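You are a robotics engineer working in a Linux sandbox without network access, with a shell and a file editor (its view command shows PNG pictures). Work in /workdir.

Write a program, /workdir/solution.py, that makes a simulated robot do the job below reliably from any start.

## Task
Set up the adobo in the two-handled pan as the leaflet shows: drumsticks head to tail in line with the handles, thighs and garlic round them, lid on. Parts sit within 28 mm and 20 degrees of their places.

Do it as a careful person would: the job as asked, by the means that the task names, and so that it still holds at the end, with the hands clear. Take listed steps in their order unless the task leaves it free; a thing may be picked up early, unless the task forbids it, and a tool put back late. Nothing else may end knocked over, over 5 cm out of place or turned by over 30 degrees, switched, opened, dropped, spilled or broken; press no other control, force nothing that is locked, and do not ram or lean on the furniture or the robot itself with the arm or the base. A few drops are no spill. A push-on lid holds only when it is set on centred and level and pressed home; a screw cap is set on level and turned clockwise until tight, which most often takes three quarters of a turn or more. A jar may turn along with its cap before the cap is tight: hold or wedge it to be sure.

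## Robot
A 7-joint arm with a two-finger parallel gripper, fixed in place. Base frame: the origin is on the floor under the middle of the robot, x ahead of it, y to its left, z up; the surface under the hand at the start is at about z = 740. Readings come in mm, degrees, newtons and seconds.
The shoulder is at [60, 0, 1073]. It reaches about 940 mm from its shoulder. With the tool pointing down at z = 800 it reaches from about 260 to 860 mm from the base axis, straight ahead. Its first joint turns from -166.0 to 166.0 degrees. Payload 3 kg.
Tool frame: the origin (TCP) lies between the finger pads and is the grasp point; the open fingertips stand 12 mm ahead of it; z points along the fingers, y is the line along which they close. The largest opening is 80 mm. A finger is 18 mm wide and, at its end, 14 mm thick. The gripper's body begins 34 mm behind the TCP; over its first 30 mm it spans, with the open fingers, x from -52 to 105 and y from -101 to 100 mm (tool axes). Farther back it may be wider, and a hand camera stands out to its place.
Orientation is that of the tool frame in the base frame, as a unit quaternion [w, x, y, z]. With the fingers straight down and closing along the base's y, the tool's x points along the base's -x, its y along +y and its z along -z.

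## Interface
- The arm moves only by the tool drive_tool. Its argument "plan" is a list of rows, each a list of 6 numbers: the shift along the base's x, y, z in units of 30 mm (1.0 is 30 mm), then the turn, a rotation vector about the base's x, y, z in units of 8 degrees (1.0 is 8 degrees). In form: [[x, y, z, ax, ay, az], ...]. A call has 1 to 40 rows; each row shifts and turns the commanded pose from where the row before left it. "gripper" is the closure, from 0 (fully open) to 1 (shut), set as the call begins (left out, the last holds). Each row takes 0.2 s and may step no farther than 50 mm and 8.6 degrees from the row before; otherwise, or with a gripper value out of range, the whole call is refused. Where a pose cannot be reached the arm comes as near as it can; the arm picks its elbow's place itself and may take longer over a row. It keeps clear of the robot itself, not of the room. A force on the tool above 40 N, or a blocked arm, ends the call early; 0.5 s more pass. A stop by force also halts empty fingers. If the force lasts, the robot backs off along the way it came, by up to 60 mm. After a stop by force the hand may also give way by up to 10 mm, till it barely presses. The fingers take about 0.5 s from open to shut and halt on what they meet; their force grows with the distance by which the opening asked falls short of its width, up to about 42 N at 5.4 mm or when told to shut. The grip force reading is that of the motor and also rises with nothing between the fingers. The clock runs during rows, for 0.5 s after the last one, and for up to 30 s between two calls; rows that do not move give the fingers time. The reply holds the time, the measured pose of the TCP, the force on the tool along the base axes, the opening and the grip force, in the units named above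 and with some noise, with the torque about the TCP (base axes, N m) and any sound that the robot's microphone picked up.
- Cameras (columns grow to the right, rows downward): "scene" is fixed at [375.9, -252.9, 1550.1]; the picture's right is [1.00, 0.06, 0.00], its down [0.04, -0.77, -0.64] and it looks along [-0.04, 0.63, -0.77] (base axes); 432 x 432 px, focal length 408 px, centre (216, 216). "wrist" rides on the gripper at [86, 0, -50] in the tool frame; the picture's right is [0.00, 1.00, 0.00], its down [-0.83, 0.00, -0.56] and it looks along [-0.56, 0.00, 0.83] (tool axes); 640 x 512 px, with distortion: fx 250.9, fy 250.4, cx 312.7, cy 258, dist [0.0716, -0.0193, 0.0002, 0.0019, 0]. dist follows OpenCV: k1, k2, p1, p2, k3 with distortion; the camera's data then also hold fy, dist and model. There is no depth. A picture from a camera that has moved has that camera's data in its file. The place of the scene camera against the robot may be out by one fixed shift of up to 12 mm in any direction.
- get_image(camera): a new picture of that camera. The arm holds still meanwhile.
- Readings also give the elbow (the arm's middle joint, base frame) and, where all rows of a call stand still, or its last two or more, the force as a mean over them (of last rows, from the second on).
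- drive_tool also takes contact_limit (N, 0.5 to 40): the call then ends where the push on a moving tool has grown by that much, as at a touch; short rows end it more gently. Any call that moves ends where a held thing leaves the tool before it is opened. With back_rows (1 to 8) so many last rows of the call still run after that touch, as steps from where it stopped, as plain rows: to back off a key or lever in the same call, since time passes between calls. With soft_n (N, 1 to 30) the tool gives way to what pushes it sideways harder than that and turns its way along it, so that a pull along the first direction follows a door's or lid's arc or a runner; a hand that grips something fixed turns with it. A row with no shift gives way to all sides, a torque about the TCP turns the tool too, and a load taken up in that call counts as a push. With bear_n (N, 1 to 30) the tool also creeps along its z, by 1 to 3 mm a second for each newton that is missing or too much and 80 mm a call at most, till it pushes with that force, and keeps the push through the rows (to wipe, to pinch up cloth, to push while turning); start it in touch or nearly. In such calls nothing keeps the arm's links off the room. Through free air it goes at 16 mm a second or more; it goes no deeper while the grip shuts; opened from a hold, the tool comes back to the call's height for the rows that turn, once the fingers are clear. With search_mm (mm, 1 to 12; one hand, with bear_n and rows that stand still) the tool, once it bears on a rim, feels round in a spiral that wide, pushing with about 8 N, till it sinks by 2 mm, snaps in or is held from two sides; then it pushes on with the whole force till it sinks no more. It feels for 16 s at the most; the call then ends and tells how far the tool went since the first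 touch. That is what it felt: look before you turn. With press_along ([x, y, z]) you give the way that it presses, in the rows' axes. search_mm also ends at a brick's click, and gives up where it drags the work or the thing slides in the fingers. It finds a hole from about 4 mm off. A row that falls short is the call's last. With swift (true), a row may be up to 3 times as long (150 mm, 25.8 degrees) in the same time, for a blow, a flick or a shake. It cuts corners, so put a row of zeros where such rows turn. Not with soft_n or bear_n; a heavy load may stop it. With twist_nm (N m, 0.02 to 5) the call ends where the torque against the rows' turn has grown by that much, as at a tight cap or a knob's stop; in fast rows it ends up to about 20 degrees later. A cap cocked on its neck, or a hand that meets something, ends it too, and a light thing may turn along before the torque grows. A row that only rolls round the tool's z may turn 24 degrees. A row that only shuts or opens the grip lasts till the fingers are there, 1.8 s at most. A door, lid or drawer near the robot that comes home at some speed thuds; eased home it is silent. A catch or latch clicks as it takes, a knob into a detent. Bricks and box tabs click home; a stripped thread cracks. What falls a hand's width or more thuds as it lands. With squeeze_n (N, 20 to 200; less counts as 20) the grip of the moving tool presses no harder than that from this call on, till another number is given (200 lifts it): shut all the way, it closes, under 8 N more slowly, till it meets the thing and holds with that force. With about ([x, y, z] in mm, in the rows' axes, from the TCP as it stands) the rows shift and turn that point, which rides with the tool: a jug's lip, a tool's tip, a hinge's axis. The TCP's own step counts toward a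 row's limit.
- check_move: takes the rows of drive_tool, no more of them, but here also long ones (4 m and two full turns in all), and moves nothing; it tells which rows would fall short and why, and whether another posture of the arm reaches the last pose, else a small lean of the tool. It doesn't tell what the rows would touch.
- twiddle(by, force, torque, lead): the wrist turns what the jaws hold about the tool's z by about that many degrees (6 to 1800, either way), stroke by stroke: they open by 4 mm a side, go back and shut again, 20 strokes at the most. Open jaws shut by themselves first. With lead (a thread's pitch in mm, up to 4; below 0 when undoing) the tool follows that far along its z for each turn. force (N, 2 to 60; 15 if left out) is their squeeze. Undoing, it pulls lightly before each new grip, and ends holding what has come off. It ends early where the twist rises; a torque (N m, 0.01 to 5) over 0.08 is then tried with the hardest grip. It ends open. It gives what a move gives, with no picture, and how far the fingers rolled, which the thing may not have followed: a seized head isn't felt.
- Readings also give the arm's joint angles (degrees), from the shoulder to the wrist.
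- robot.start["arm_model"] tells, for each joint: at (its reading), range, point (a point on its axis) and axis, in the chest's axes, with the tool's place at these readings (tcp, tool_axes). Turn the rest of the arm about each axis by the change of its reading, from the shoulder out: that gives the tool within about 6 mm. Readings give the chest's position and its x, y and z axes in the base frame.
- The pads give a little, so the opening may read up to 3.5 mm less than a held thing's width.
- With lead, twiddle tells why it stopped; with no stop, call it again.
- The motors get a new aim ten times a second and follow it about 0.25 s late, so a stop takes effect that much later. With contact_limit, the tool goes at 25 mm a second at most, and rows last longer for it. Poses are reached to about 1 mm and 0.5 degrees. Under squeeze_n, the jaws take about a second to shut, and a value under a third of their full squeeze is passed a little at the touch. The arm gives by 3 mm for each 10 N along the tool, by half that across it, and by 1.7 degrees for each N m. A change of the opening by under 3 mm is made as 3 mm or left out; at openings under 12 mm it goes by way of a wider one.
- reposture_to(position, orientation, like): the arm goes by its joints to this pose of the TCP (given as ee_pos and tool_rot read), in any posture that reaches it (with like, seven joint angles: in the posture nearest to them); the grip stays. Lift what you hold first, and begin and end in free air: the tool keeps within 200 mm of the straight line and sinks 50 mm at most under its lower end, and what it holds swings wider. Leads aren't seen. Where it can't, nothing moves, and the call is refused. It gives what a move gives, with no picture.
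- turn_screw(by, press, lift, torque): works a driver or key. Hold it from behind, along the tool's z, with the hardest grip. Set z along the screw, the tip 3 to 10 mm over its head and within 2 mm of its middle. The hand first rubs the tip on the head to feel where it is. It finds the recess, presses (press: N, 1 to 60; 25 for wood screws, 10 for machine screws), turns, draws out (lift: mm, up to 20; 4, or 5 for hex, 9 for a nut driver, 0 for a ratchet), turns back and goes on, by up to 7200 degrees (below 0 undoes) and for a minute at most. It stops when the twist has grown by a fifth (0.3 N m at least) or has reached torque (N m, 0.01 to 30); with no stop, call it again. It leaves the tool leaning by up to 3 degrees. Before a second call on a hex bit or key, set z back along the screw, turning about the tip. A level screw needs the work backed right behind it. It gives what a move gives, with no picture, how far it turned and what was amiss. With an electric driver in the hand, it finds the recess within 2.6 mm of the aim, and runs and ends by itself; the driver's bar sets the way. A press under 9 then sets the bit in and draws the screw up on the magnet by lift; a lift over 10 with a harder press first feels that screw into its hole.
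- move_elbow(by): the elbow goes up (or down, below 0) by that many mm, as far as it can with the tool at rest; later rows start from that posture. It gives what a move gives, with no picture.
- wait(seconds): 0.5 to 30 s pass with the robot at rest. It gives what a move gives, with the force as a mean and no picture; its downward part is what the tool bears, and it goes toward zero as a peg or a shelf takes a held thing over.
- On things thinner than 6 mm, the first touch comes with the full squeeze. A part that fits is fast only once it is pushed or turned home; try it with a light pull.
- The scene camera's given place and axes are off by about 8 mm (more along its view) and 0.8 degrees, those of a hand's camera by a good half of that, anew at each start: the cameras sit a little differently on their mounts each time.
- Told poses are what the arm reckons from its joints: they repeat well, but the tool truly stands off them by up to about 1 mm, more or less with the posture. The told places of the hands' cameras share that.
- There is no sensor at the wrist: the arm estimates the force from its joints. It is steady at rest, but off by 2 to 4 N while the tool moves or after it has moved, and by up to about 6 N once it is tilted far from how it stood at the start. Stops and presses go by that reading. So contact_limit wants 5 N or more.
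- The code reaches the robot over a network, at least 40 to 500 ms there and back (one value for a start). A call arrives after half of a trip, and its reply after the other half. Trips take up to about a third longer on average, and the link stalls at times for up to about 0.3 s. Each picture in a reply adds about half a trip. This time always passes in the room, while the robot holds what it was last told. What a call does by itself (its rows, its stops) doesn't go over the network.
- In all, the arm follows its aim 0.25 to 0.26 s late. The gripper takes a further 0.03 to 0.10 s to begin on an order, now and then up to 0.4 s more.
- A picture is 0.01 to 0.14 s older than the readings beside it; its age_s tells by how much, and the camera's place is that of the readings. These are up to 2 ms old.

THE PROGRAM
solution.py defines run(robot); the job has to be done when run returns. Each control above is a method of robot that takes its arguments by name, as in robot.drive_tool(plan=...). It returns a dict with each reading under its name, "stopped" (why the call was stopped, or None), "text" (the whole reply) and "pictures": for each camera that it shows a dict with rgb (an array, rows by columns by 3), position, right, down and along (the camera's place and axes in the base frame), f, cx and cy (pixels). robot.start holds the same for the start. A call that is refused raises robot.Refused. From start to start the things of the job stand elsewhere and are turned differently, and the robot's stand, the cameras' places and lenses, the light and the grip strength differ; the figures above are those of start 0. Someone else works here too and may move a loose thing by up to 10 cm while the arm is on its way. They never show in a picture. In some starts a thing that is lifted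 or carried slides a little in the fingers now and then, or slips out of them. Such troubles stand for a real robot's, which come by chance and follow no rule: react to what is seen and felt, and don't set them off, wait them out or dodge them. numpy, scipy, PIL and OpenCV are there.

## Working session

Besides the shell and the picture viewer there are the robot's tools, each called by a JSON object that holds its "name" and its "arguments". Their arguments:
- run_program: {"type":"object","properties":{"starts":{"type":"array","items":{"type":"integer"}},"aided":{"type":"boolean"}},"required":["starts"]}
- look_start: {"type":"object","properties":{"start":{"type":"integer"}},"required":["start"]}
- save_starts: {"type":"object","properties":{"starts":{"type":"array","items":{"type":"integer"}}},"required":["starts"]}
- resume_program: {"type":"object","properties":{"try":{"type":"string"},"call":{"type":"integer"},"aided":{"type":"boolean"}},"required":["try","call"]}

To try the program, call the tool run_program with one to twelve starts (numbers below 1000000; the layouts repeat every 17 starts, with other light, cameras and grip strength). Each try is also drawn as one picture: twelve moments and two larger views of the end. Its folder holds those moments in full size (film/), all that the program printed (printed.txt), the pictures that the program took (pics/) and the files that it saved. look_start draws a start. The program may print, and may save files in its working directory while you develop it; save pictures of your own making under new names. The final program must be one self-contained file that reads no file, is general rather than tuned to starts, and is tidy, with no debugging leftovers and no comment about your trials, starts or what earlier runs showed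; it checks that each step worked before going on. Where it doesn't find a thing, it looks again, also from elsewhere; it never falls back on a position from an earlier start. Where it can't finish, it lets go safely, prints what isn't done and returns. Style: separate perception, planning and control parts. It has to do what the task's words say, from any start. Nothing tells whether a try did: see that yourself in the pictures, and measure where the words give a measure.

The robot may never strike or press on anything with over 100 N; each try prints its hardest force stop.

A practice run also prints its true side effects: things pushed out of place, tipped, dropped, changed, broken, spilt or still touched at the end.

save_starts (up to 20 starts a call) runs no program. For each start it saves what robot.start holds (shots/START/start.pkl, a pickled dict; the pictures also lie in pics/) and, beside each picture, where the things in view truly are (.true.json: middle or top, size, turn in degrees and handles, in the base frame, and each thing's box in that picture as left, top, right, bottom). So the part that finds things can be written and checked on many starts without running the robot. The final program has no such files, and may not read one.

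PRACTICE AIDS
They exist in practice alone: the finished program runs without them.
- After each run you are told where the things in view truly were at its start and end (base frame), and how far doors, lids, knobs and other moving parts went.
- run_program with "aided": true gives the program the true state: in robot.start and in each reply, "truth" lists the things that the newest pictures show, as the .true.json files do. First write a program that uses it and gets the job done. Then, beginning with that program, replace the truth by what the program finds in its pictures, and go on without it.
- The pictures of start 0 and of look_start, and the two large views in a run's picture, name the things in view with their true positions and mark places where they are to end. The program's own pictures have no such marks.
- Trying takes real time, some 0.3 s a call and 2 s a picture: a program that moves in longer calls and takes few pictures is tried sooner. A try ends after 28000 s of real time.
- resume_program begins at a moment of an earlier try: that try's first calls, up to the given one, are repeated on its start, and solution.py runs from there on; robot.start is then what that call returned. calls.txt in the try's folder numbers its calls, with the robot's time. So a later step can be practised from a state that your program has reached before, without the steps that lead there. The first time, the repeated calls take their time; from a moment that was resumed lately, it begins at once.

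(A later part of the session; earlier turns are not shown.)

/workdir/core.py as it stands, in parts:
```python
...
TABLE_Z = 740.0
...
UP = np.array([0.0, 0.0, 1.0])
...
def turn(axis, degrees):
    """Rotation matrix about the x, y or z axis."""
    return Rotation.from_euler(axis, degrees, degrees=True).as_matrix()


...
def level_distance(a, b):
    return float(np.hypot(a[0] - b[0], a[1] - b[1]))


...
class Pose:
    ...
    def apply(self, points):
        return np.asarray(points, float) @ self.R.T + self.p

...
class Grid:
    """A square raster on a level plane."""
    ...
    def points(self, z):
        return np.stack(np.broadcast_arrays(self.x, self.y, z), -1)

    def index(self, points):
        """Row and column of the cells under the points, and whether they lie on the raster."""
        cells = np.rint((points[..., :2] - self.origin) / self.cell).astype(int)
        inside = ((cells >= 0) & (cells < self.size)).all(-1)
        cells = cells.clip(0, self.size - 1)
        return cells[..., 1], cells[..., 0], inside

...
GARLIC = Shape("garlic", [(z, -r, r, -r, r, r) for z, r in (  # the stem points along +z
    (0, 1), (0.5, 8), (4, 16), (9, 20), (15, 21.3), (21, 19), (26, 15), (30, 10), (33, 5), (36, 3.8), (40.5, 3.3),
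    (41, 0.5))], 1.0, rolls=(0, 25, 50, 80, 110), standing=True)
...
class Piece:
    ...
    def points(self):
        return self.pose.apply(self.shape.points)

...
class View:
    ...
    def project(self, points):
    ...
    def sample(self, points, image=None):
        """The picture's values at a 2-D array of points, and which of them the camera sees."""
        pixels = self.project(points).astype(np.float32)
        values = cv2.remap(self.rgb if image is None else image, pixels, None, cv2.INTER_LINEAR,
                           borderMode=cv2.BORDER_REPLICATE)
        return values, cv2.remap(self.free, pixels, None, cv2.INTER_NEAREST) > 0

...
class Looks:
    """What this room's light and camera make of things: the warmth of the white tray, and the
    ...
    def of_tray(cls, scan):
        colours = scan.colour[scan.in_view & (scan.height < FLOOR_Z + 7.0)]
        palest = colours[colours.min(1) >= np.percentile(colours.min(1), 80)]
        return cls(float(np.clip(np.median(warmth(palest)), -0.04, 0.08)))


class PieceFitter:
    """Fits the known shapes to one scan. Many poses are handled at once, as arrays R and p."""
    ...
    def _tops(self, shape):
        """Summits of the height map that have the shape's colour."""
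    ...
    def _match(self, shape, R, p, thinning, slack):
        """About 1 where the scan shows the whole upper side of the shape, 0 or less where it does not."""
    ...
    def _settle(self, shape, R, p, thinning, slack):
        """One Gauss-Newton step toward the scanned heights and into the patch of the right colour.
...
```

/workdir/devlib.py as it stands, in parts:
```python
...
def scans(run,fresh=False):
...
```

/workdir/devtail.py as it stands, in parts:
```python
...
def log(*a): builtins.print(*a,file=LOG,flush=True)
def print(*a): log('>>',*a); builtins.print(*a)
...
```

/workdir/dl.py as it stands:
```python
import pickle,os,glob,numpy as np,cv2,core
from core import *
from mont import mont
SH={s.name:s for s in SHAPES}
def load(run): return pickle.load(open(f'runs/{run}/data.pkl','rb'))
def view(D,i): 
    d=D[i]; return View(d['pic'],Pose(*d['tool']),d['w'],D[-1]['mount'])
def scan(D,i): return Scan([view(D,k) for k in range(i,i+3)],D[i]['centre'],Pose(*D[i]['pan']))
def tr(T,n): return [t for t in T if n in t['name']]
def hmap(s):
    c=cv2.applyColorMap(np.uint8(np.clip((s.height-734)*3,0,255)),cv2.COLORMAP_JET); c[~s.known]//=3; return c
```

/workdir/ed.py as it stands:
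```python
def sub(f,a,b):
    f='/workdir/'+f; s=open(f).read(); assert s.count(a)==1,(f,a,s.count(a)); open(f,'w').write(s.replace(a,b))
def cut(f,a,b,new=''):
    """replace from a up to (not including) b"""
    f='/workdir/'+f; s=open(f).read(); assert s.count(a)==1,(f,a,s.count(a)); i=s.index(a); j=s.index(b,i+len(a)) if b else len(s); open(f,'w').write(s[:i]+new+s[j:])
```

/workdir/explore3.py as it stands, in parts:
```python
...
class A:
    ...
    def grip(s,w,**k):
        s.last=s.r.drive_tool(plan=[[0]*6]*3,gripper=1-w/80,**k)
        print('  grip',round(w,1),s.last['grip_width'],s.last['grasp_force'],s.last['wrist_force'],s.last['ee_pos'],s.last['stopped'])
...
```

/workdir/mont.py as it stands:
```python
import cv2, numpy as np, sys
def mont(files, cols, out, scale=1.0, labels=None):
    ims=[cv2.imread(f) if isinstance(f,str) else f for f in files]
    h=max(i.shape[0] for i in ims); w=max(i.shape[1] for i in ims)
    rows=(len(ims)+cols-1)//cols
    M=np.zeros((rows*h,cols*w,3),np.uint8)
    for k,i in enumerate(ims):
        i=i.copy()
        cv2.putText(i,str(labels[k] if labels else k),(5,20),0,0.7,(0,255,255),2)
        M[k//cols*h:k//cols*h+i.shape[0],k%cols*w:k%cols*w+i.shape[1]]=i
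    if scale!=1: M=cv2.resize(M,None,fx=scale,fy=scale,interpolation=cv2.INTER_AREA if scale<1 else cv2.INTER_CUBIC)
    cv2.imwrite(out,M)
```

```bash
cd /workdir && python3 - <<'E'
import json,glob,numpy as np
from dl import *
for s in range(17):
    T=json.load(open(glob.glob(f'shots/{s}/pics/*scene*.true.json')[0])); T=T if isinstance(T,list) else T['things']
    d=tr(T,'drum'); y=np.median([t['yaw'] for t in d]); c=np.array(tr(T,'thigh')[0]['centre'])
    print(s,[(t['tilt'],t['foot_top_z'],(turn('z',-y)@(np.array(t['centre'])-c))[:2].round()) for t in tr(T,'garlic')])
def crop(D,i,p,mm=45,n=160):
    v=view(D,i); u=v.project(np.array(p,float)); r=mm*250/np.linalg.norm(v.camera.p-p)
    M=np.array([[2*r/n,0,u[0]-r],[0,2*r/n,u[1]-r]]); im=cv2.warpAffine(v.rgb,M,(n,n),flags=cv2.INTER_CUBIC|cv2.WARP_INVERSE_MAP)
    return im[...,::-1]
ims=[];lab=[]
D=load('013_start36')
for i in (6,45,53,54,55,60): ims.append(crop(D,i,[588,192,762])); lab.append(f'36/{i}')
for i in (77,80): ims.append(crop(D,i,[531,227,762])); lab.append(f'36/{i}')
P=Pose(*D[66]['pan'])
for i in (66,67,73,76): ims.append(crop(D,i,P.apply([104,0,762]))); lab.append(f'36/{i}')
for i in (66,67,69,87): ims.append(crop(D,i,P.apply([-102,0,762]))); lab.append(f'36/{i}')
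D=load('013_start37'); P=Pose(*D[36]['pan'])
for i in (36,37,38,39): ims.append(crop(D,i,P.apply([-102,0,762]))); lab.append(f'37/{i}')
for i in (49,50,76,83): ims.append(crop(D,i,[374,186,762])); lab.append(f'37/{i}')
mont(ims,8,'tmp/a.png',1,labels=lab)
E
```

```text
0 [(0, [744.0, 785.0], array([ 118., -209.])), (0, [744.0, 785.0], array([ 117., -120.]))]
1 [(0, [744.0, 785.0], array([ 116., -210.])), (0, [744.0, 785.0], array([ 116., -120.]))]
2 [(0, [744.0, 785.0], array([ 119., -208.])), (0, [744.0, 785.0], array([ 118., -119.]))]
3 [(0, [744.0, 785.0], array([ 116., -225.])), (1, [744.0, 785.0], array([ 141., -141.]))]
4 [(0, [744.0, 785.0], array([ 113., -247.])), (1, [744.0, 785.0], array([ 142., -115.]))]
5 [(0, [744.0, 785.0], array([ 118., -210.])), (0, [744.0, 785.0], array([ 117., -121.]))]
6 [(0, [744.0, 785.0], array([ 132., -223.])), (0, [744.0, 785.0], array([ 116., -120.]))]
7 [(0, [744.0, 785.0], array([ 111., -240.])), (0, [744.0, 785.0], array([ 117., -120.]))]
8 [(0, [744.0, 785.0], array([ 125., -199.])), (0, [744.0, 785.0], array([ 117., -119.]))]
9 [(0, [744.0, 785.0], array([ 119., -186.])), (0, [744.0, 785.0], array([ 117., -121.]))]
10 [(0, [744.0, 785.0], array([ 142., -231.])), (0, [744.0, 785.0], array([ 117., -120.]))]
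11 [(0, [744.0, 785.0], array([ 119., -209.])), (0, [744.0, 785.0], array([120., -94.]))]
12 [(0, [744.0, 785.0], array([ 132., -247.])), (0, [744.0, 785.0], array([ 117., -121.]))]
13 [(0, [744.0, 785.0], array([ 118., -209.])), (0, [744.0, 785.0], array([114., -99.]))]
14 [(0, [744.0, 785.0], array([ 143., -210.])), (0, [744.0, 785.0], array([ 133., -143.]))]
15 [(0, [744.0, 785.0], array([ 116., -160.])), (0, [744.0, 785.0], array([120., -94.]))]
16 [(0, [744.0, 785.0], array([ 117., -209.])), (1, [744.0, 785.0], array([143., -92.]))]
```

View /workdir/tmp/a.png

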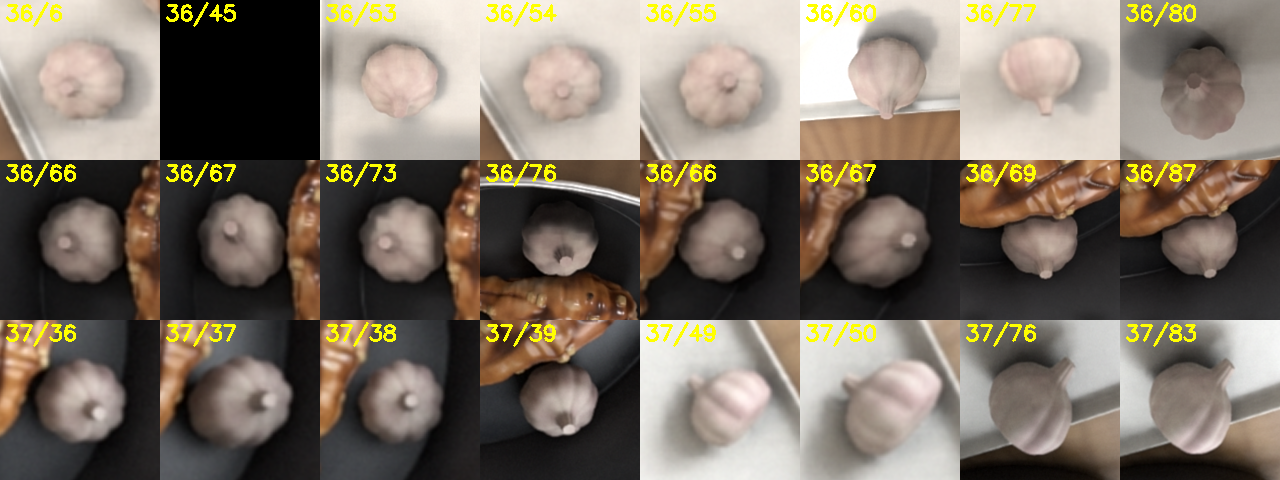

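```bash
cd /workdir
cat > g_set.py <<'E'
"""labelled garlic cases: (tag, scan, neutral, true centre, true tilt or None)"""
from dl import *
import devlib,re,sys
out=[]
def small(s,c):
    """crop the scan to 70 mm round c"""
    import copy
    g=Grid(s.grid.points(0)[s.grid.index(np.array(c,float))[:2]],69.0,1.5); t=copy.copy(s); r,k,_=s.grid.index(g.points(0))
    for n in ('votes','known','height','in_view','colour'): setattr(t,n,getattr(s,n)[r,k])
    t.grid=g; return t
def save(tag,s,n,c,tilt): pickle.dump((tag,small(s,c),n,np.array(c,float),tilt),open(f'tmp/g/{tag}.pkl','wb'))
os.makedirs('tmp/g',exist_ok=True)
if sys.argv[1]=='a':
  for r in devlib.RUNS:
    S=devlib.scans(r); n=Looks.of_tray(S[0][0]).neutral
    for k,(s,T) in enumerate(S):
        for j,t in enumerate(tr(T,'garlic')):
            if level_distance(t['centre'],s.grid.centre)<170 and (k in(0,6,7) or t['tilt']>5): save(f'{r[-2:]}_{k}_{j}',s,n,t['centre'],t['tilt'])
else:
  for r in sorted(glob.glob('runs/01[23]_*')):
    r=r[5:]; D=load(r); n=Looks.of_tray(scan(D,6)).neutral; count=0
    for l in open(f'runs/{r}/log.txt'):
        if not l.startswith('scan'): continue
        i=int(l.split()[1]); G=re.findall(r'g([\[\(])(-?\d+),(-?\d+),(\d+) y-?\d+ t(\d+)',l)
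        if not G or (i>6 and not any(g[0]=='[' or int(g[4])>0 for g in G)) or count>7: continue
        s=scan(D,i); count+=1
        for j,(b,x,y,z,t) in enumerate(G):
            c=np.array([x,y,z],float); c=Pose(*D[i]['pan']).apply(c) if b=='[' else c
            if level_distance(c,s.grid.centre)<170: save(f'{r[-2:]}_{i}_{j}_{"p" if b=="[" else "t"}{t}',s,n,c,None)
E
(python3 g_set.py a & python3 g_set.py b; wait); ls tmp/g | wc -l; ls tmp/g | tr '\n' ' ' | sed 's/.pkl//g'; du -sh tmp/g
```

```text
137
17_0_0 17_0_1 17_6_0 17_7_0 17_7_1 19_0_0 19_0_1 19_6_0 19_7_1 22_0_0 22_0_1 22_6_0 22_6_1 22_7_1 26_0_0 26_0_1 26_6_0 26_7_0 26_7_1 28_0_0 28_0_1 28_6_0 28_7_0 28_7_1 30_0_0 30_0_1 30_6_0 30_7_0 30_7_1 32_0_0 32_0_1 32_6_0 32_7_1 33_0_0 33_0_1 33_6_0 33_7_0 33_7_1 34_43_0_p0 34_48_0_p0 34_48_1_p0 34_6_0_t0 34_6_1_t0 35_43_0_p0 35_48_0_p0 35_48_1_p0 35_6_0_t0 35_6_1_t0 36_50_0_p0 36_54_0_t105 36_57_0_p0 36_66_0_p114 36_66_1_p66 36_6_0_t0 36_6_1_t0 36_70_0_p115 36_70_1_p0 36_73_0_p122 36_73_1_p0 36_77_0_t71 37_36_0_p127 37_40_0_t0 37_40_1_t84 37_45_0_p0 37_49_0_t103 37_52_0_p125 37_56_0_p0 37_59_0_p46 37_6_0_t0 37_6_1_t0 38_43_0_p51 38_48_0_p0 38_55_0_p0 38_60_0_p0 38_60_1_p56 38_64_0_p0 38_64_1_p0 38_67_0_p0 38_67_1_p0 38_6_0_t0 38_6_1_t0 39_36_0_p0 39_41_0_p0 39_41_1_p0 39_6_0_t0 39_6_1_t0 40_6_1_t0 40_71_0_p124 40_75_0_p0 40_78_0_p0 40_83_0_p0 40_83_1_p0 41_36_0_p0 41_41_0_p0 41_41_1_p0 41_6_0_t0 41_6_1_t0 42_43_0_p0 42_50_0_p0 42_55_0_p0 42_55_1_p0 42_6_0_t0 42_6_1_t0 43_39_0_p0 43_44_0_p0 43_44_1_p0 43_6_0_t0 44_36_0_p52 44_40_0_p0 44_43_0_p0 44_50_0_p124 44_54_0_p0 44_57_0_p56 44_62_0_p125 44_6_1_t0 45_36_0_p47 45_41_0_p0 45_48_0_p0 45_55_0_p0 45_60_0_p0 45_60_1_p0 45_6_0_t0 45_6_1_t0 46_102_0_p25 46_106_0_p42 46_6_1_t0 46_83_0_p0 46_87_0_t107 46_90_0_p44 46_94_0_p0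 46_97_0_p46 47_36_0_p0 47_43_0_p0 47_48_0_p0 47_48_1_p0 47_6_0_t0 47_6_1_t0 581M	tmp/g
```

```bash
cd /workdir && cat > g_lib.py <<'E'
from dl import *
def case(t): return pickle.load(open(f'tmp/g/{t}.pkl','rb'))
TAGS=sorted(f[6:-4] for f in glob.glob('tmp/g/*.pkl'))
def crop(v,p,mm=36,n=128):
    u=v.project(np.array(p,float)); r=mm*250/np.linalg.norm(v.camera.p-p)
    M=np.array([[2*r/n,0,u[0]-r],[0,2*r/n,u[1]-r]]); im=cv2.warpAffine(v.rgb,M,(n,n),flags=cv2.INTER_CUBIC|cv2.WARP_INVERSE_MAP)
    return np.ascontiguousarray(im[...,::-1]),lambda X:(v.project(X)-M[:,2])/M[0,0]
E
python3 - <<'E'
from g_lib import *
ims=[];lab=[]
for t in ['36_54_0_t105','36_66_0_p114','36_66_1_p66','37_36_0_p127','44_36_0_p52','46_90_0_p44','40_71_0_p124','45_36_0_p47','46_87_0_t107','33_7_1','17_7_1','32_7_1']:
    tag,s,n,c,tilt=case(t)
    h=hmap(s)[22:71,22:71][::-1]; ims+=[cv2.resize(h,(128,128),interpolation=0)]+[crop(v,c)[0] for v in s.views[:2]]; lab+=[t[:5],'' if tilt is None else tilt,'']
mont(ims,9,'tmp/a.png',1,labels=lab)
E
```

```text
(no output)
```

View /workdir/tmp/a.png

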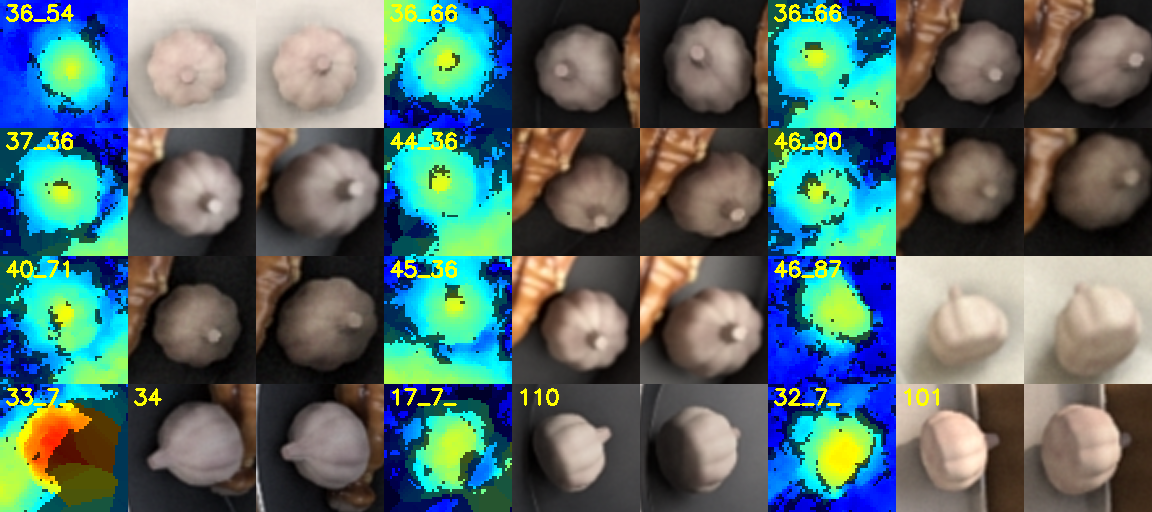

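```bash
cd /workdir && cat > g_fit.py <<'E'
from g_lib import *
import sys,time
def crest_edges(view,blur=0.9,faint=0.012):
    shade=np.log(view.rgb.astype(np.float32)+12)
    ch=cv2.GaussianBlur(np.dstack([shade.mean(-1),2*(shade[...,0]-shade[...,2])]),(0,0),blur)
    slope=np.gradient(ch,axis=1)+1j*np.gradient(ch,axis=0)
    power=(np.abs(slope)**2).sum(-1)
    e=(slope**2).sum(-1)/(0.5*power+1.0*cv2.GaussianBlur(power,(0,0),2.0)+faint**2)
    return np.dstack([e.real,e.imag]).astype(np.float32)
def unit(v): return v/np.maximum(np.linalg.norm(v,axis=-1,keepdims=True),1e-9)
PROFILE=np.unique(np.column_stack([np.hypot(*GARLIC.skin[:,:2].T),GARLIC.skin[:,2]]).round(2),axis=0)
BULB=PROFILE[PROFILE[:,1]<11]; COS=np.linspace(-1,1,81); SUP=BULB[(np.column_stack([np.sqrt(1-COS**2),COS])@BULB.T).argmax(1)]
RING=np.exp(2j*np.pi*np.arange(32)/32)
def along(view,img,points,tangent):
    val,seen=view.sample(points,img); run=(view.project(points+tangent)-view.project(points))@(1,1j)
    return -((val@(1,1j))*np.exp(-2j*np.angle(run))).real*seen
def cues(views,edges,streaks,p,axis):
    out=np.zeros((3,len(p))); p=p[:,None]; a=axis[:,None]
    for v,e,st in zip(views,edges,streaks):
        s=unit(v.camera.p-p); side=unit(np.cross(s,a+1e-4)); up=np.cross(side,s); facing=(s*a).sum(-1)
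        n=RING.real[:,None]*side+RING.imag[:,None]*up; c=(n*a).sum(-1)
        pts=p+np.interp(c,COS,SUP[:,1])[...,None]*a+np.interp(c,COS,SUP[:,0])[...,None]*unit(n-c[...,None]*a)
        out[0]+=along(v,e,pts,np.cross(s,n)).mean(1)
        n=RING.real[::3,None]*side+RING.imag[::3,None]*np.cross(side,a)
        tip=p+20.3*a+3.5*n; w_tip=np.where((facing>0.15)|((n*s).sum(-1)>0),1.0,0.0)*np.ones(len(RING[::3]))
        z=np.array([14.,16.5,19]*2)[:,None]; k=np.array([3.7]*3+[-3.7]*3)[:,None]
        wall=p+z*a+k*side; w_wall=np.sqrt(1-facing**2)*np.ones(6)
        pts=np.concatenate([tip,wall],1); tan=np.concatenate([np.cross(a,n),np.broadcast_to(a,wall.shape)],1); w=np.concatenate([w_tip,w_wall],1)
        rel=pts-(p-4*a); behind=(rel*s).sum(-1); w=w*((behind>0)|(np.linalg.norm(rel-behind[...,None]*s,axis=-1)>18.5))
        out[1]+=((along(v,e,pts,tan)-0.1)*w).sum(1)/11
        P,N=GARLIC.points[::3],GARLIC.normals[::3]; R=np.stack([side[:,0],np.cross(axis,side[:,0]),axis],-1).transpose(0,2,1)
        w=np.maximum(np.einsum('nij,nkj->nk',s,N@R)-0.6,0)*((P[:,2]>-17)&(P[:,2]<12))
        out[2]+=(along(v,st,p+P@R,unit(np.cross(N,np.cross(UP,P)))@R)*w).sum(1)/8
    return out/len(views)
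def frames(axis):
    x=unit(np.cross(axis,[0.3,1,0.01])); return np.stack([x,np.cross(axis,x),axis],-1)
W=np.array([1.0,0.5,0.5,0.3])
def fit(F,top,rng):
    s=F.scan; E=[crest_edges(v) for v in s.views]
    def score(p,a,full=False):
        c=np.vstack([cues(s.views,E,F.streaks,p,a),F._match(GARLIC,frames(a),p,3,3.5)])
        low=p[:,2]+(np.column_stack([-np.sqrt(1-a[:,2].clip(-1,1)**2),a[:,2]])@PROFILE.T).min(1)
        return c if full else W@c-0.03*np.maximum(TABLE_Z+1-low,0)
    seeds=np.array([UP]+[turn('z',y)@turn('y',t)@UP for t,k in((25,6),(50,9),(75,12),(105,12),(135,6)) for y in np.arange(k)*360/k])
    R=frames(seeds); skin=GARLIC.points[::4]@R.transpose(0,2,1); crown=np.exp((skin[...,2]-skin[...,2].max(1,keepdims=True))/3.)
    p=top-(skin*crown[...,None]).sum(1)/crown.sum(1)[:,None]-2*UP
    for _ in range(3): R,p=F._settle(GARLIC,R,p,4,7.0)
    a=seeds
    for keep,n,sp,sa in((46,16,2.5,.12),(16,24,2.0,.12),(8,32,1.5,.1),(5,40,1.,.08),(3,48,.7,.06),(2,48,.5,.04)):
        p,a=p[:keep],a[:keep]; d=rng.normal(size=(len(p),n,6)); d[:,0]=0
        A=unit(a[:,None]+sa*d[...,3:]); P=p[:,None]+sp*d[...,:3]+4*(A-a[:,None])
        m=score(P.reshape(-1,3),A.reshape(-1,3)).reshape(len(p),n); b=m.argmax(1); o=np.argsort(-m.max(1))
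        p,a=P[o,b[o]],A[o,b[o]]
    return p[0],a[0],score(p[:1],a[:1],True)[:,0]
if __name__=='__main__':
    ims=[];lab=[];t0=time.time();rows=[]
    for t in TAGS[int(sys.argv[1])::2]:
        tag,s,n,c,tilt=case(t); F=PieceFitter(s,Looks(n)); tops=F._tops(GARLIC)
        if not tops: print(t,'no top'); continue
        top=min(tops,key=lambda q:level_distance(q,c)); p,a,q=fit(F,top,np.random.default_rng(0)); tl=np.degrees(np.arccos(a[2]))
        rows.append((t,tilt,tl,p,a,q,c))
        if tl>10 or (tilt or 0)>5 or abs(p[2]-764.5)>2.5: print(t,tilt,'->',round(tl),(p-c).round(),'z',round(p[2]),q.round(2))
    print('time',(time.time()-t0)/len(rows)); pickle.dump(rows,open(f'tmp/gfit{sys.argv[1]}.pkl','wb'))
E
cat > g_sum.py <<'E'
from g_lib import *
rows=pickle.load(open('tmp/gfit0.pkl','rb'))+pickle.load(open('tmp/gfit1.pkl','rb'))
U=[r for r in rows if (r[1] or 0)<5 and r[0][:5] not in('36_77','37_49','46_87') and r[0]!='37_40_1_t84']
print(len(U),'upright tilt',np.percentile([r[2] for r in U],[50,90,99,100]).round(1),'z',np.percentile([r[3][2] for r in U],[0,5,50,95,100]).round(1)); print(np.percentile([r[5] for r in U],[0,5,50],axis=0).round(2))
E
(OMP_NUM_THREADS=1 python3 g_fit.py 0 > tmp/o0.txt & OMP_NUM_THREADS=1 python3 g_fit.py 1 >tmp/o1.txt; wait); cat tmp/o0.txt tmp/o1.txt | sort; python3 g_sum.py
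```

```text
17_6_0 110 -> 112 [-0.  0.  1.] z 763 [0.63 0.41 0.2  0.91]
17_7_0 110 -> 114 [1. 0. 1.] z 763 [0.64 0.32 0.34 0.69]
17_7_1 110 -> 115 [-2.  0.  0.] z 762 [0.55 0.51 0.22 0.73]
19_6_0 0 -> 2 [ 0. -1.  3.] z 767 [0.68 0.45 0.17 0.91]
19_7_1 110 -> 114 [-0. -0.  2.] z 764 [0.54 0.27 0.23 0.78]
22_6_0 110 -> 83 [-1.  4.  3.] z 765 [0.38 0.38 0.2  0.43]
22_7_1 110 -> 116 [-1.  1.  1.] z 763 [0.52 0.48 0.27 0.77]
26_6_0 42 -> 40 [-1. -0.  0.] z 769 [0.68 0.41 0.02 0.84]
26_7_0 44 -> 39 [-2. -1. -1.] z 768 [0.66 0.44 0.02 0.78]
26_7_1 38 -> 26 [-1.  0. -1.] z 787 [0.56 0.23 0.28 0.67]
28_6_0 69 -> 78 [-1. -0. -1.] z 766 [0.59 0.6  0.38 0.77]
28_7_0 69 -> 80 [-1. -1. -1.] z 766 [0.54 0.64 0.4  0.72]
30_6_0 0 -> 12 [ 0. -1. -1.] z 763 [ 0.72  0.27 -0.01  0.82]
32_6_0 110 -> 110 [-1.  0.  4.] z 766 [0.57 0.53 0.43 0.79]
32_7_1 101 -> 107 [-1.  0.  3.] z 767 [0.61 0.46 0.16 0.71]
33_6_0 59 -> 64 [-1. -0.  1.] z 769 [0.57 0.59 0.52 0.85]
33_7_0 59 -> 62 [-0. -1.  2.] z 770 [0.61 0.65 0.49 0.9 ]
33_7_1 34 -> 29 [ 0. -0.  2.] z 792 [0.5  0.46 0.41 0.68]
35_43_0_p0 None -> 12 [ 1. -2.  0.] z 764 [ 0.83  0.24 -0.1   0.85]
35_48_1_p0 None -> 13 [1. 1. 0.] z 764 [ 0.81  0.27 -0.09  0.77]
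36_66_0_p114 None -> 33 [-4.  6.  8.] z 764 [0.75 0.03 0.05 0.81]
36_6_0_t0 None -> 13 [2. 2. 1.] z 765 [0.68 0.45 0.27 0.8 ]
36_77_0_t71 None -> 53 [-2. -0.  2.] z 768 [0.62 0.24 0.17 0.89]
37_36_0_p127 None -> 118 [1. 0. 3.] z 758 [0.63 0.16 0.09 0.73]
37_40_1_t84 None -> 116 [-1. 11. -3.] z 761 [0.62 0.12 0.14 0.76]
37_45_0_p0 None -> 12 [1. 3. 2.] z 766 [ 0.73  0.29 -0.16  0.8 ]
37_49_0_t103 None -> 111 [0. 0. 1.] z 763 [0.61 0.19 0.44 0.76]
37_52_0_p125 None -> 13 [0. 0. 9.] z 764 [ 0.73  0.33 -0.19  0.76]
37_56_0_p0 None -> 11 [2. 0. 1.] z 765 [ 0.72  0.3  -0.13  0.74]
37_59_0_p46 None -> 12 [-8. -1.  4.] z 768 [ 0.74  0.25 -0.15  0.61]
38_60_1_p56 None -> 12 [-7. -3.  3.] z 764 [ 0.76  0.24 -0.16  0.81]
38_67_1_p0 None -> 14 [ 2. -1. -0.] z 764 [ 0.76  0.26 -0.11  0.78]
38_6_1_t0 None -> 14 [-1.  1. -1.] z 763 [0.55 0.38 0.28 0.66]
39_36_0_p0 None -> 14 [ 3. -1.  2.] z 766 [ 0.69  0.33 -0.12  0.85]
39_41_0_p0 None -> 21 [-4.  3. -1.] z 767 [0.75 0.1  0.02 0.83]
39_41_1_p0 None -> 13 [ 3.  2. -0.] z 764 [ 0.68  0.36 -0.13  0.66]
39_6_0_t0 None -> 1 [-1. -0.  3.] z 767 [0.59 0.23 0.54 0.78]
41_36_0_p0 None -> 11 [ 1. -0.  0.] z 764 [0.79 0.24 0.02 0.87]
41_41_0_p0 None -> 12 [1. 0. 1.] z 765 [0.8  0.23 0.04 0.81]
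41_41_1_p0 None -> 4 [-2.  2.  4.] z 768 [ 0.78  0.32 -0.07  0.64]
42_50_0_p0 None -> 3 [1. 0. 4.] z 768 [0.76 0.23 0.03 0.79]
43_44_0_p0 None -> 12 [ 0. -1. -2.] z 762 [ 0.73  0.37 -0.    0.84]
44_36_0_p52 None -> 2 [-5.  5.  5.] z 767 [ 0.73  0.36 -0.2   0.82]
45_36_0_p47 None -> 11 [4. 6. 2.] z 765 [ 0.7   0.3  -0.19  0.78]
45_41_0_p0 None -> 11 [-0. -0.  2.] z 766 [ 0.69  0.22 -0.06  0.85]
45_48_0_p0 None -> 13 [ 0. -1.  0.] z 764 [ 0.7   0.23 -0.09  0.81]
45_55_0_p0 None -> 12 [1. 1. 1.] z 765 [ 0.66  0.28 -0.08  0.75]
45_6_0_t0 None -> 11 [1. 0. 1.] z 765 [0.52 0.38 0.36 0.7 ]
46_87_0_t107 None -> 114 [-0.  2. -0.] z 760 [0.52 0.28 0.18 0.76]
time 1.0029075145721436
time 1.0444001625565922
117 upright tilt [  1.9  12.5  31.5 118.3] z [758.1 763.5 765.2 767.  768.2]
[[ 0.36  0.03 -0.29  0.57]
 [ 0.52  0.14 -0.22  0.66]
 [ 0.71  0.29  0.04  0.82]]
```

```bash
cd /workdir && cat > g_run.sh <<'E'
(OMP_NUM_THREADS=1 python3 g_fit.py 0 "$@" > tmp/o0.txt & OMP_NUM_THREADS=1 python3 g_fit.py 1 "$@" >tmp/o1.txt; wait); cat tmp/o0.txt tmp/o1.txt | sort | cut -d'[' -f1 | sed 's/None -> /:/; s/ -> />/' | tr '\n' ';'; echo; python3 g_sum.py | head -1
E
python3 - <<'E'
from ed import *
sub('g_fit.py',"W=np.array([1.0,0.5,0.5,0.3])","W=np.array(eval(sys.argv[2])) if len(sys.argv)>2 else np.array([1.0,0.6,0,0.3])")
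sub('g_fit.py',"        P,N=GARLIC.points[::3]","        if W[2]==0: continue\n        P,N=GARLIC.points[::3]")
E
bash g_run.sh "1,0.6,0,0.3"; bash g_run.sh "1,1.0,0,0.5"
```

```text
17_0_0 0>13 ;17_0_1 0>25 ;17_6_0 110>114 ;17_7_0 110>115 ;17_7_1 110>117 ;19_0_0 0>12 ;19_0_1 0>25 ;19_6_0 0>2 ;19_7_1 110>109 ;22_0_0 0>12 ;22_6_0 110>115 ;22_7_1 110>110 ;26_6_0 42>22 ;26_7_0 44>37 ;26_7_1 38>5 ;28_6_0 69>78 ;28_7_0 69>74 ;30_6_0 0>11 ;30_7_0 0>11 ;32_0_0 0>16 ;32_6_0 110>114 ;32_7_1 101>105 ;33_0_0 0>11 ;33_6_0 59>64 ;33_7_0 59>72 ;33_7_1 34>11 ;34_6_0_t0 :13 ;36_6_0_t0 :12 ;36_77_0_t71 :50 ;37_36_0_p127 :13 ;37_40_0_t0 :27 ;37_40_1_t84 :116 ;37_45_0_p0 :13 ;37_49_0_t103 :111 ;37_52_0_p125 :14 ;37_56_0_p0 :14 ;37_59_0_p46 :14 ;37_6_0_t0 :32 ;37_6_1_t0 :26 ;38_60_0_p0 :25 ;38_6_1_t0 :25 ;39_36_0_p0 :12 ;39_41_0_p0 :24 ;39_41_1_p0 :14 ;39_6_0_t0 :13 ;39_6_1_t0 :2 ;40_6_1_t0 :12 ;40_78_0_p0 :1 ;41_41_0_p0 :10 ;42_43_0_p0 :12 ;42_50_0_p0 :12 ;42_6_0_t0 :27 ;43_39_0_p0 :12 ;43_44_0_p0 :13 ;44_36_0_p52 :2 ;45_36_0_p47 :12 ;45_41_0_p0 :1 ;45_48_0_p0 :13 ;45_55_0_p0 :11 ;45_60_0_p0 :12 ;45_6_0_t0 :12 ;46_6_1_t0 :11 ;46_87_0_t107 :110 ;time 0.5320475101470947;time 0.589579676880556;
117 upright tilt [ 2.1 13.7 27.3 31.7] z [762.5 763.2 765.2 766.9 768. ]
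17_6_0 110>113 ;17_7_0 110>110 ;17_7_1 110>114 ;19_0_0 0>12 ;19_0_1 0>25 ;19_6_0 0>2 ;19_7_1 110>111 ;22_0_0 0>13 ;22_6_0 110>111 ;22_7_1 110>111 ;26_6_0 42>22 ;26_7_0 44>40 ;26_7_1 38>31 ;28_0_0 0>12 ;28_6_0 69>79 ;28_7_0 69>65 ;30_6_0 0>11 ;30_7_0 0>12 ;32_0_0 0>15 ;32_6_0 110>113 ;32_7_1 101>105 ;33_6_0 59>45 ;33_7_0 59>69 ;33_7_1 34>30 ;34_6_0_t0 :12 ;35_48_1_p0 :14 ;36_6_0_t0 :12 ;36_77_0_t71 :65 ;37_36_0_p127 :13 ;37_40_1_t84 :111 ;37_45_0_p0 :12 ;37_49_0_t103 :111 ;37_52_0_p125 :12 ;37_56_0_p0 :12 ;37_59_0_p46 :14 ;37_6_0_t0 :15 ;37_6_1_t0 :26 ;38_43_0_p51 :1 ;38_67_0_p0 :24 ;38_6_1_t0 :13 ;39_36_0_p0 :14 ;39_41_0_p0 :22 ;39_41_1_p0 :12 ;39_6_0_t0 :13 ;40_6_1_t0 :11 ;42_50_0_p0 :12 ;42_6_0_t0 :34 ;43_39_0_p0 :12 ;43_44_0_p0 :12 ;44_36_0_p52 :2 ;45_36_0_p47 :12 ;45_41_0_p0 :1 ;45_48_0_p0 :12 ;45_6_0_t0 :12 ;45_6_1_t0 :31 ;46_6_1_t0 :10 ;46_87_0_t107 :113 ;time 0.5362026898757272;time 0.5636316537857056;
117 upright tilt [ 2.3 13.3 29.8 33.6] z [761.7 763.  765.  766.8 767.4]
```

```bash
cd /workdir && python3 - <<'E'
from ed import *
sub('g_fit.py',"    return p[0],a[0],score(p[:1],a[:1],True)[:,0]","""    up=Grid(p[0],9.,1.).points(764.5).reshape(-1,3); au=np.tile(UP,(len(up),1)); m=score(up,au); b=m.argmax()
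    return p[0],a[0],np.r_[score(p[:1],a[:1],True)[:,0],score(up[b:b+1],au[:1],True)[:,0],score(p[:1],a[:1])-m[b],level_distance(up[b],p[0])]""")
E
cat > g_sum.py <<'E'
from g_lib import *
rows=pickle.load(open('tmp/gfit0.pkl','rb'))+pickle.load(open('tmp/gfit1.pkl','rb'))
isup=lambda r:(r[1] or 0)<5 and r[0][:5] not in('36_77','37_49','46_87') and r[0]!='37_40_1_t84'
U=[r for r in rows if isup(r)]; np.set_printoptions(linewidth=200,suppress=True)
print('upright: gain of free fit',np.percentile([r[5][8] for r in U],[0,10,50,90,99,100]).round(2)); print(np.percentile([r[5] for r in U],[0,5,50],axis=0).round(2))
for r in sorted(U,key=lambda r:-r[5][8])[:4]: print(r[0],round(r[2]),r[5].round(2))
print('tilted')
for r in sorted([r for r in rows if not isup(r)],key=lambda r:r[5][8])[:8]: print(r[0],r[1],round(r[2]),r[5].round(2))
E
bash g_run.sh "1,0.8,0,0.5" >/dev/null; python3 g_sum.py
```

```text
upright: gain of free fit [-0.11 -0.01  0.03  0.14  0.24  0.31]
[[ 0.39  0.08  0.    0.58  0.32  0.02  0.    0.54 -0.11  0.  ]
 [ 0.53  0.12  0.    0.69  0.49  0.1   0.    0.68 -0.02  0.  ]
 [ 0.7   0.3   0.    0.82  0.69  0.27  0.    0.81  0.03  1.  ]]
36_6_0_t0 12 [0.64 0.51 0.   0.77 0.55 0.2  0.   0.82 0.31 2.24]
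38_6_1_t0 12 [0.53 0.34 0.   0.7  0.51 0.07 0.   0.68 0.24 1.  ]
45_6_0_t0 12 [0.51 0.38 0.   0.69 0.42 0.19 0.   0.68 0.24 2.  ]
37_52_0_p125 12 [0.7  0.34 0.   0.78 0.67 0.1  0.   0.8  0.2  2.  ]
tilted
37_40_1_t84 None 111 [0.57 0.15 0.   0.81 0.5  0.15 0.   0.31 0.32 5.  ]
22_6_0 110 111 [ 0.58  0.16  0.    0.63  0.55 -0.03  0.    0.14  0.43  2.83]
46_87_0_t107 None 113 [ 0.49  0.33  0.    0.77  0.5  -0.    0.    0.38  0.45  4.47]
37_49_0_t103 None 108 [0.6  0.18 0.   0.81 0.3  0.11 0.   0.31 0.6  5.  ]
36_77_0_t71 None 54 [0.59 0.29 0.   0.85 0.54 0.02 0.   0.18 0.6  5.  ]
19_7_1 110 111 [0.54 0.27 0.   0.79 0.27 0.32 0.   0.05 0.61 9.06]
26_6_0 42 39 [0.67 0.4  0.   0.83 0.58 0.13 0.   0.19 0.62 5.1 ]
26_7_0 44 37 [0.66 0.44 0.   0.75 0.53 0.14 0.   0.22 0.63 6.32]
```

```bash
cd /workdir
python3 - <<'E'
import glob,re,numpy as np
for f in sorted(glob.glob('runs/01[23]_*/log.txt')):
    L=open(f).read().split('\n'); out=[]; prev=None
    for i,l in enumerate(L):
        if l.startswith('PLAN g'): break
        if l.startswith('PLAN'):
            m=re.search(r'PLAN (\w).*-> \((-?\d+), (-?\d+)\).*at \[\s*(\S+)\s+\S+\s+\S+\] z (\d+) skew (\S+) lean',l); prev=m
        elif l.startswith('scan') and prev and ' pan ' in l:
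            k,x,y=prev[1],int(prev[2]),int(prev[3]); want={(0,0):-90,(-50,0):90,(50,0):90,(0,92):0,(0,-92):180}[x,y]
            P=[tuple(map(int,g)) for g in re.findall(k+r'\[(-?\d+),(-?\d+),\d+ y(-?\d+) t(\d+)',l)]
            P=[p for p in P if np.hypot(p[0]-x,p[1]-y)<25]
            out.append(f"{k} x{float(prev[4]):.0f} s{int(prev[6])}:"+(f"{(P[0][2]-want+180)%360-180}" if P else 'MISS')); prev=None
        elif l.startswith('scan') and i>0: out.append('EXTRA '+re.sub(r'[dtg][\[\(][^\]\)]*[\]\)]',lambda m:m[0][0],l[5:])[:14]+''.join(re.findall(r' ([dtg])[\[\(]',l)))
    print(f[14:16],''.join(re.findall(r' ([dtg])\(',L[0])),' | '.join(out))
E
```

```text
34 dddggtt d x-13 s0:0 | d x-13 s0:0 | d x-37 s7:7 | t x-8 s0:5 | t x-8 s0:4
35 dddggtt d x-13 s0:1 | d x-13 s0:0 | d x-37 s7:7 | t x-8 s0:4 | t x-8 s0:3
36 ddggtt EXTRA 9 call 24 [548ddggtt | EXTRA 12 call 30 pan | EXTRA 15 call 36 [54dddggtt | d x-13 s0:0 | d x-13 s0:1 | d x-33 s14:14 | d x-29 s0:1 | t x-8 s-7:1 | t x-8 s0:10
37 dddggtt d x-13 s0:-1 | d x-13 s0:2 | d x-33 s14:2 | t x-8 s-7:3 | t x-8 s0:1
38 dddggtt d x-13 s0:0 | d x-13 s0:2 | d x-36 s7:1 | t x-8 s-7:-1 | t x-8 s0:4
39 dddggtt d x-13 s0:1 | d x-13 s0:2 | d x-37 s7:8 | t x-8 s0:4 | t x-8 s0:5
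40 dddggtt d x-13 s0:2 | d x-13 s0:2 | d x-36 s7:3 | t x-8 s-7:-2 | t x-8 s0:1
41 dddggtt d x-13 s0:2 | d x-13 s0:0 | d x-37 s7:2 | t x-8 s-7:-1 | t x-8 s0:3
42 dddggtt d x-13 s0:2 | d x-13 s0:2 | d x-37 s7:6 | t x-8 s0:2 | t x-8 s0:4
43 dddgtt EXTRA 9 call 24 [480dddggtt | d x-13 s0:0 | d x-13 s0:0 | d x-37 s7:2 | t x-8 s0:1 | t x-8 s0:-1
44 dddggtt d x-13 s0:1 | d x-13 s0:0 | d x-37 s7:5 | t x-8 s0:5 | t x-8 s0:7
45 dddggtt d x-13 s0:0 | d x-13 s0:1 | d x-37 s7:5 | t x-8 s0:1 | t x-8 s0:1
46 dddggtt d x-13 s0:1 | d x-13 s0:1 | d x-36 s7:3 | t x-8 s0:1 | d x-17 s0:5 | t x-8 s0:3
47 dddggtt d x-13 s0:0 | d x-13 s0:0 | d x-33 s14:12 | t x-8 s-7:0 | t x-8 s0:5
```

```bash
cd /workdir && grep -n -B3 -A5 'PLAN d\[' runs/013_start46/log.txt | cut -c1-330 | grep -v 'over\|hover'; head -3 runs/013_start36/log.txt | cut -c1-400;  head -2 runs/013_start43/log.txt | cut -c1-400; python3 - <<'E'
from dl import *
ims=[]
for r,i in (('013_start36',6),('013_start36',9),('013_start43',6)):
    D=load(r); s=scan(D,i); ims+=[np.uint8(s.colour*s.in_view[...,None])[::-1,:,::-1],hmap(s)[::-1]]
mont(ims,4,'tmp/a.png',1)
E
```

```text
19-   closed 90 49.4 18.1 [-0.5, -0.2, 1.3]
21-scan 26 call 106 pan [325.9 409.2] -40.2 others 7 8s d[-60,2,763 y91 t0 m0.76 fit0.36] d[59,1,761 y95 t12 m0.73 fit0.66] d[2,-0,763 y-89 t0 m0.68 fit0.09] t[2,88,760 y1 t0 m0.79 fit0.17]
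22:PLAN d[59,1,761 y95 t12 m0.73 fit0.66] -> (50, 0) cost 6.5 grip 4.1 at [-17.  -5.  10.] z 771 skew 0 lean [-0.  7.] open 54 w 44 | place [ 56.  -0. 780.] tilt 2 z 789 lean [-0. -5.] yaw 186>180 15s
24-   closed 112 44.2 19.0 [-0.3, 0.6, 1.5]
26-scan 31 call 128 pan [325.9 409.2] -40.2 others 6 4s d[57,2,763 y95 t0 m0.74 fit0.25] d[-61,1,763 y90 t0 m0.76 fit0.38] d[0,-0,763 y-90 t0 m0.72 fit0.01] t[2,88,760 y1 t0 m0.77 fit0.16]
27-PLAN t(635,231,760 y46 t0 m0.83) -> (0, -92) cost 5.5 grip 0.3 at [-8.  0.  0.] z 760 skew 0 lean [-0.  0.] open 69 w 53 | place [  0. -90. 804.] tilt 0 z 804 lean [-0.  0.] yaw 24>82 1s
scan 6 call 18 [548. 272.] [334.3 479.4] -46.0 others 0 25s d(488,240,763 y-41 t0 m0.86) d(535,297,763 y-41 t0 m0.83) g(531,122,764 y20 t0 m0.84) g(588,193,764 y80 t0 m0.79) t(644,303,760 y54 t0 m0.84) t(574,360,760 y51 t0 m0.79)
scan 9 call 24 [548. 272.] [334.3 479.4] -46.0 others 0 18s d(489,240,763 y-41 t0 m0.86) d(535,298,763 y-41 t0 m0.83) g(532,123,764 y80 t0 m0.82) g(588,193,764 y60 t0 m0.78) t(644,303,760 y53 t0 m0.85) t(574,359,760 y51 t0 m0.82)
scan 12 call 30 pan [334.4 479.6] -46.0 others 19 2s 
scan 6 call 18 [480. 311.] [315.8 547. ] -48.9 others 33 5s d(453,296,763 y-44 t0 m0.88) d(503,351,763 y-44 t0 m0.87) d(402,243,763 y-44 t0 m0.84) g(550,242,764 y-160 t0 m0.57) t(545,410,760 y45 t0 m0.81) t(609,349,760 y47 t0 m0.76)
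scan 9 call 24 [480. 311.] [315.8 547. ] -48.9 others 0 6s d(452,297,763 y-44 t0 m0.90) d(502,350,763 y-44 t0 m0.87) d(401,243,763 y-44 t0 m0.85) g(509,192,764 y-100 t0 m0.47) g(550,241,764 y-160 t0 m0.52) t(545,410,760 y46 t0 m0.83) t(611,349,760 y46 t0 m0.78)
```

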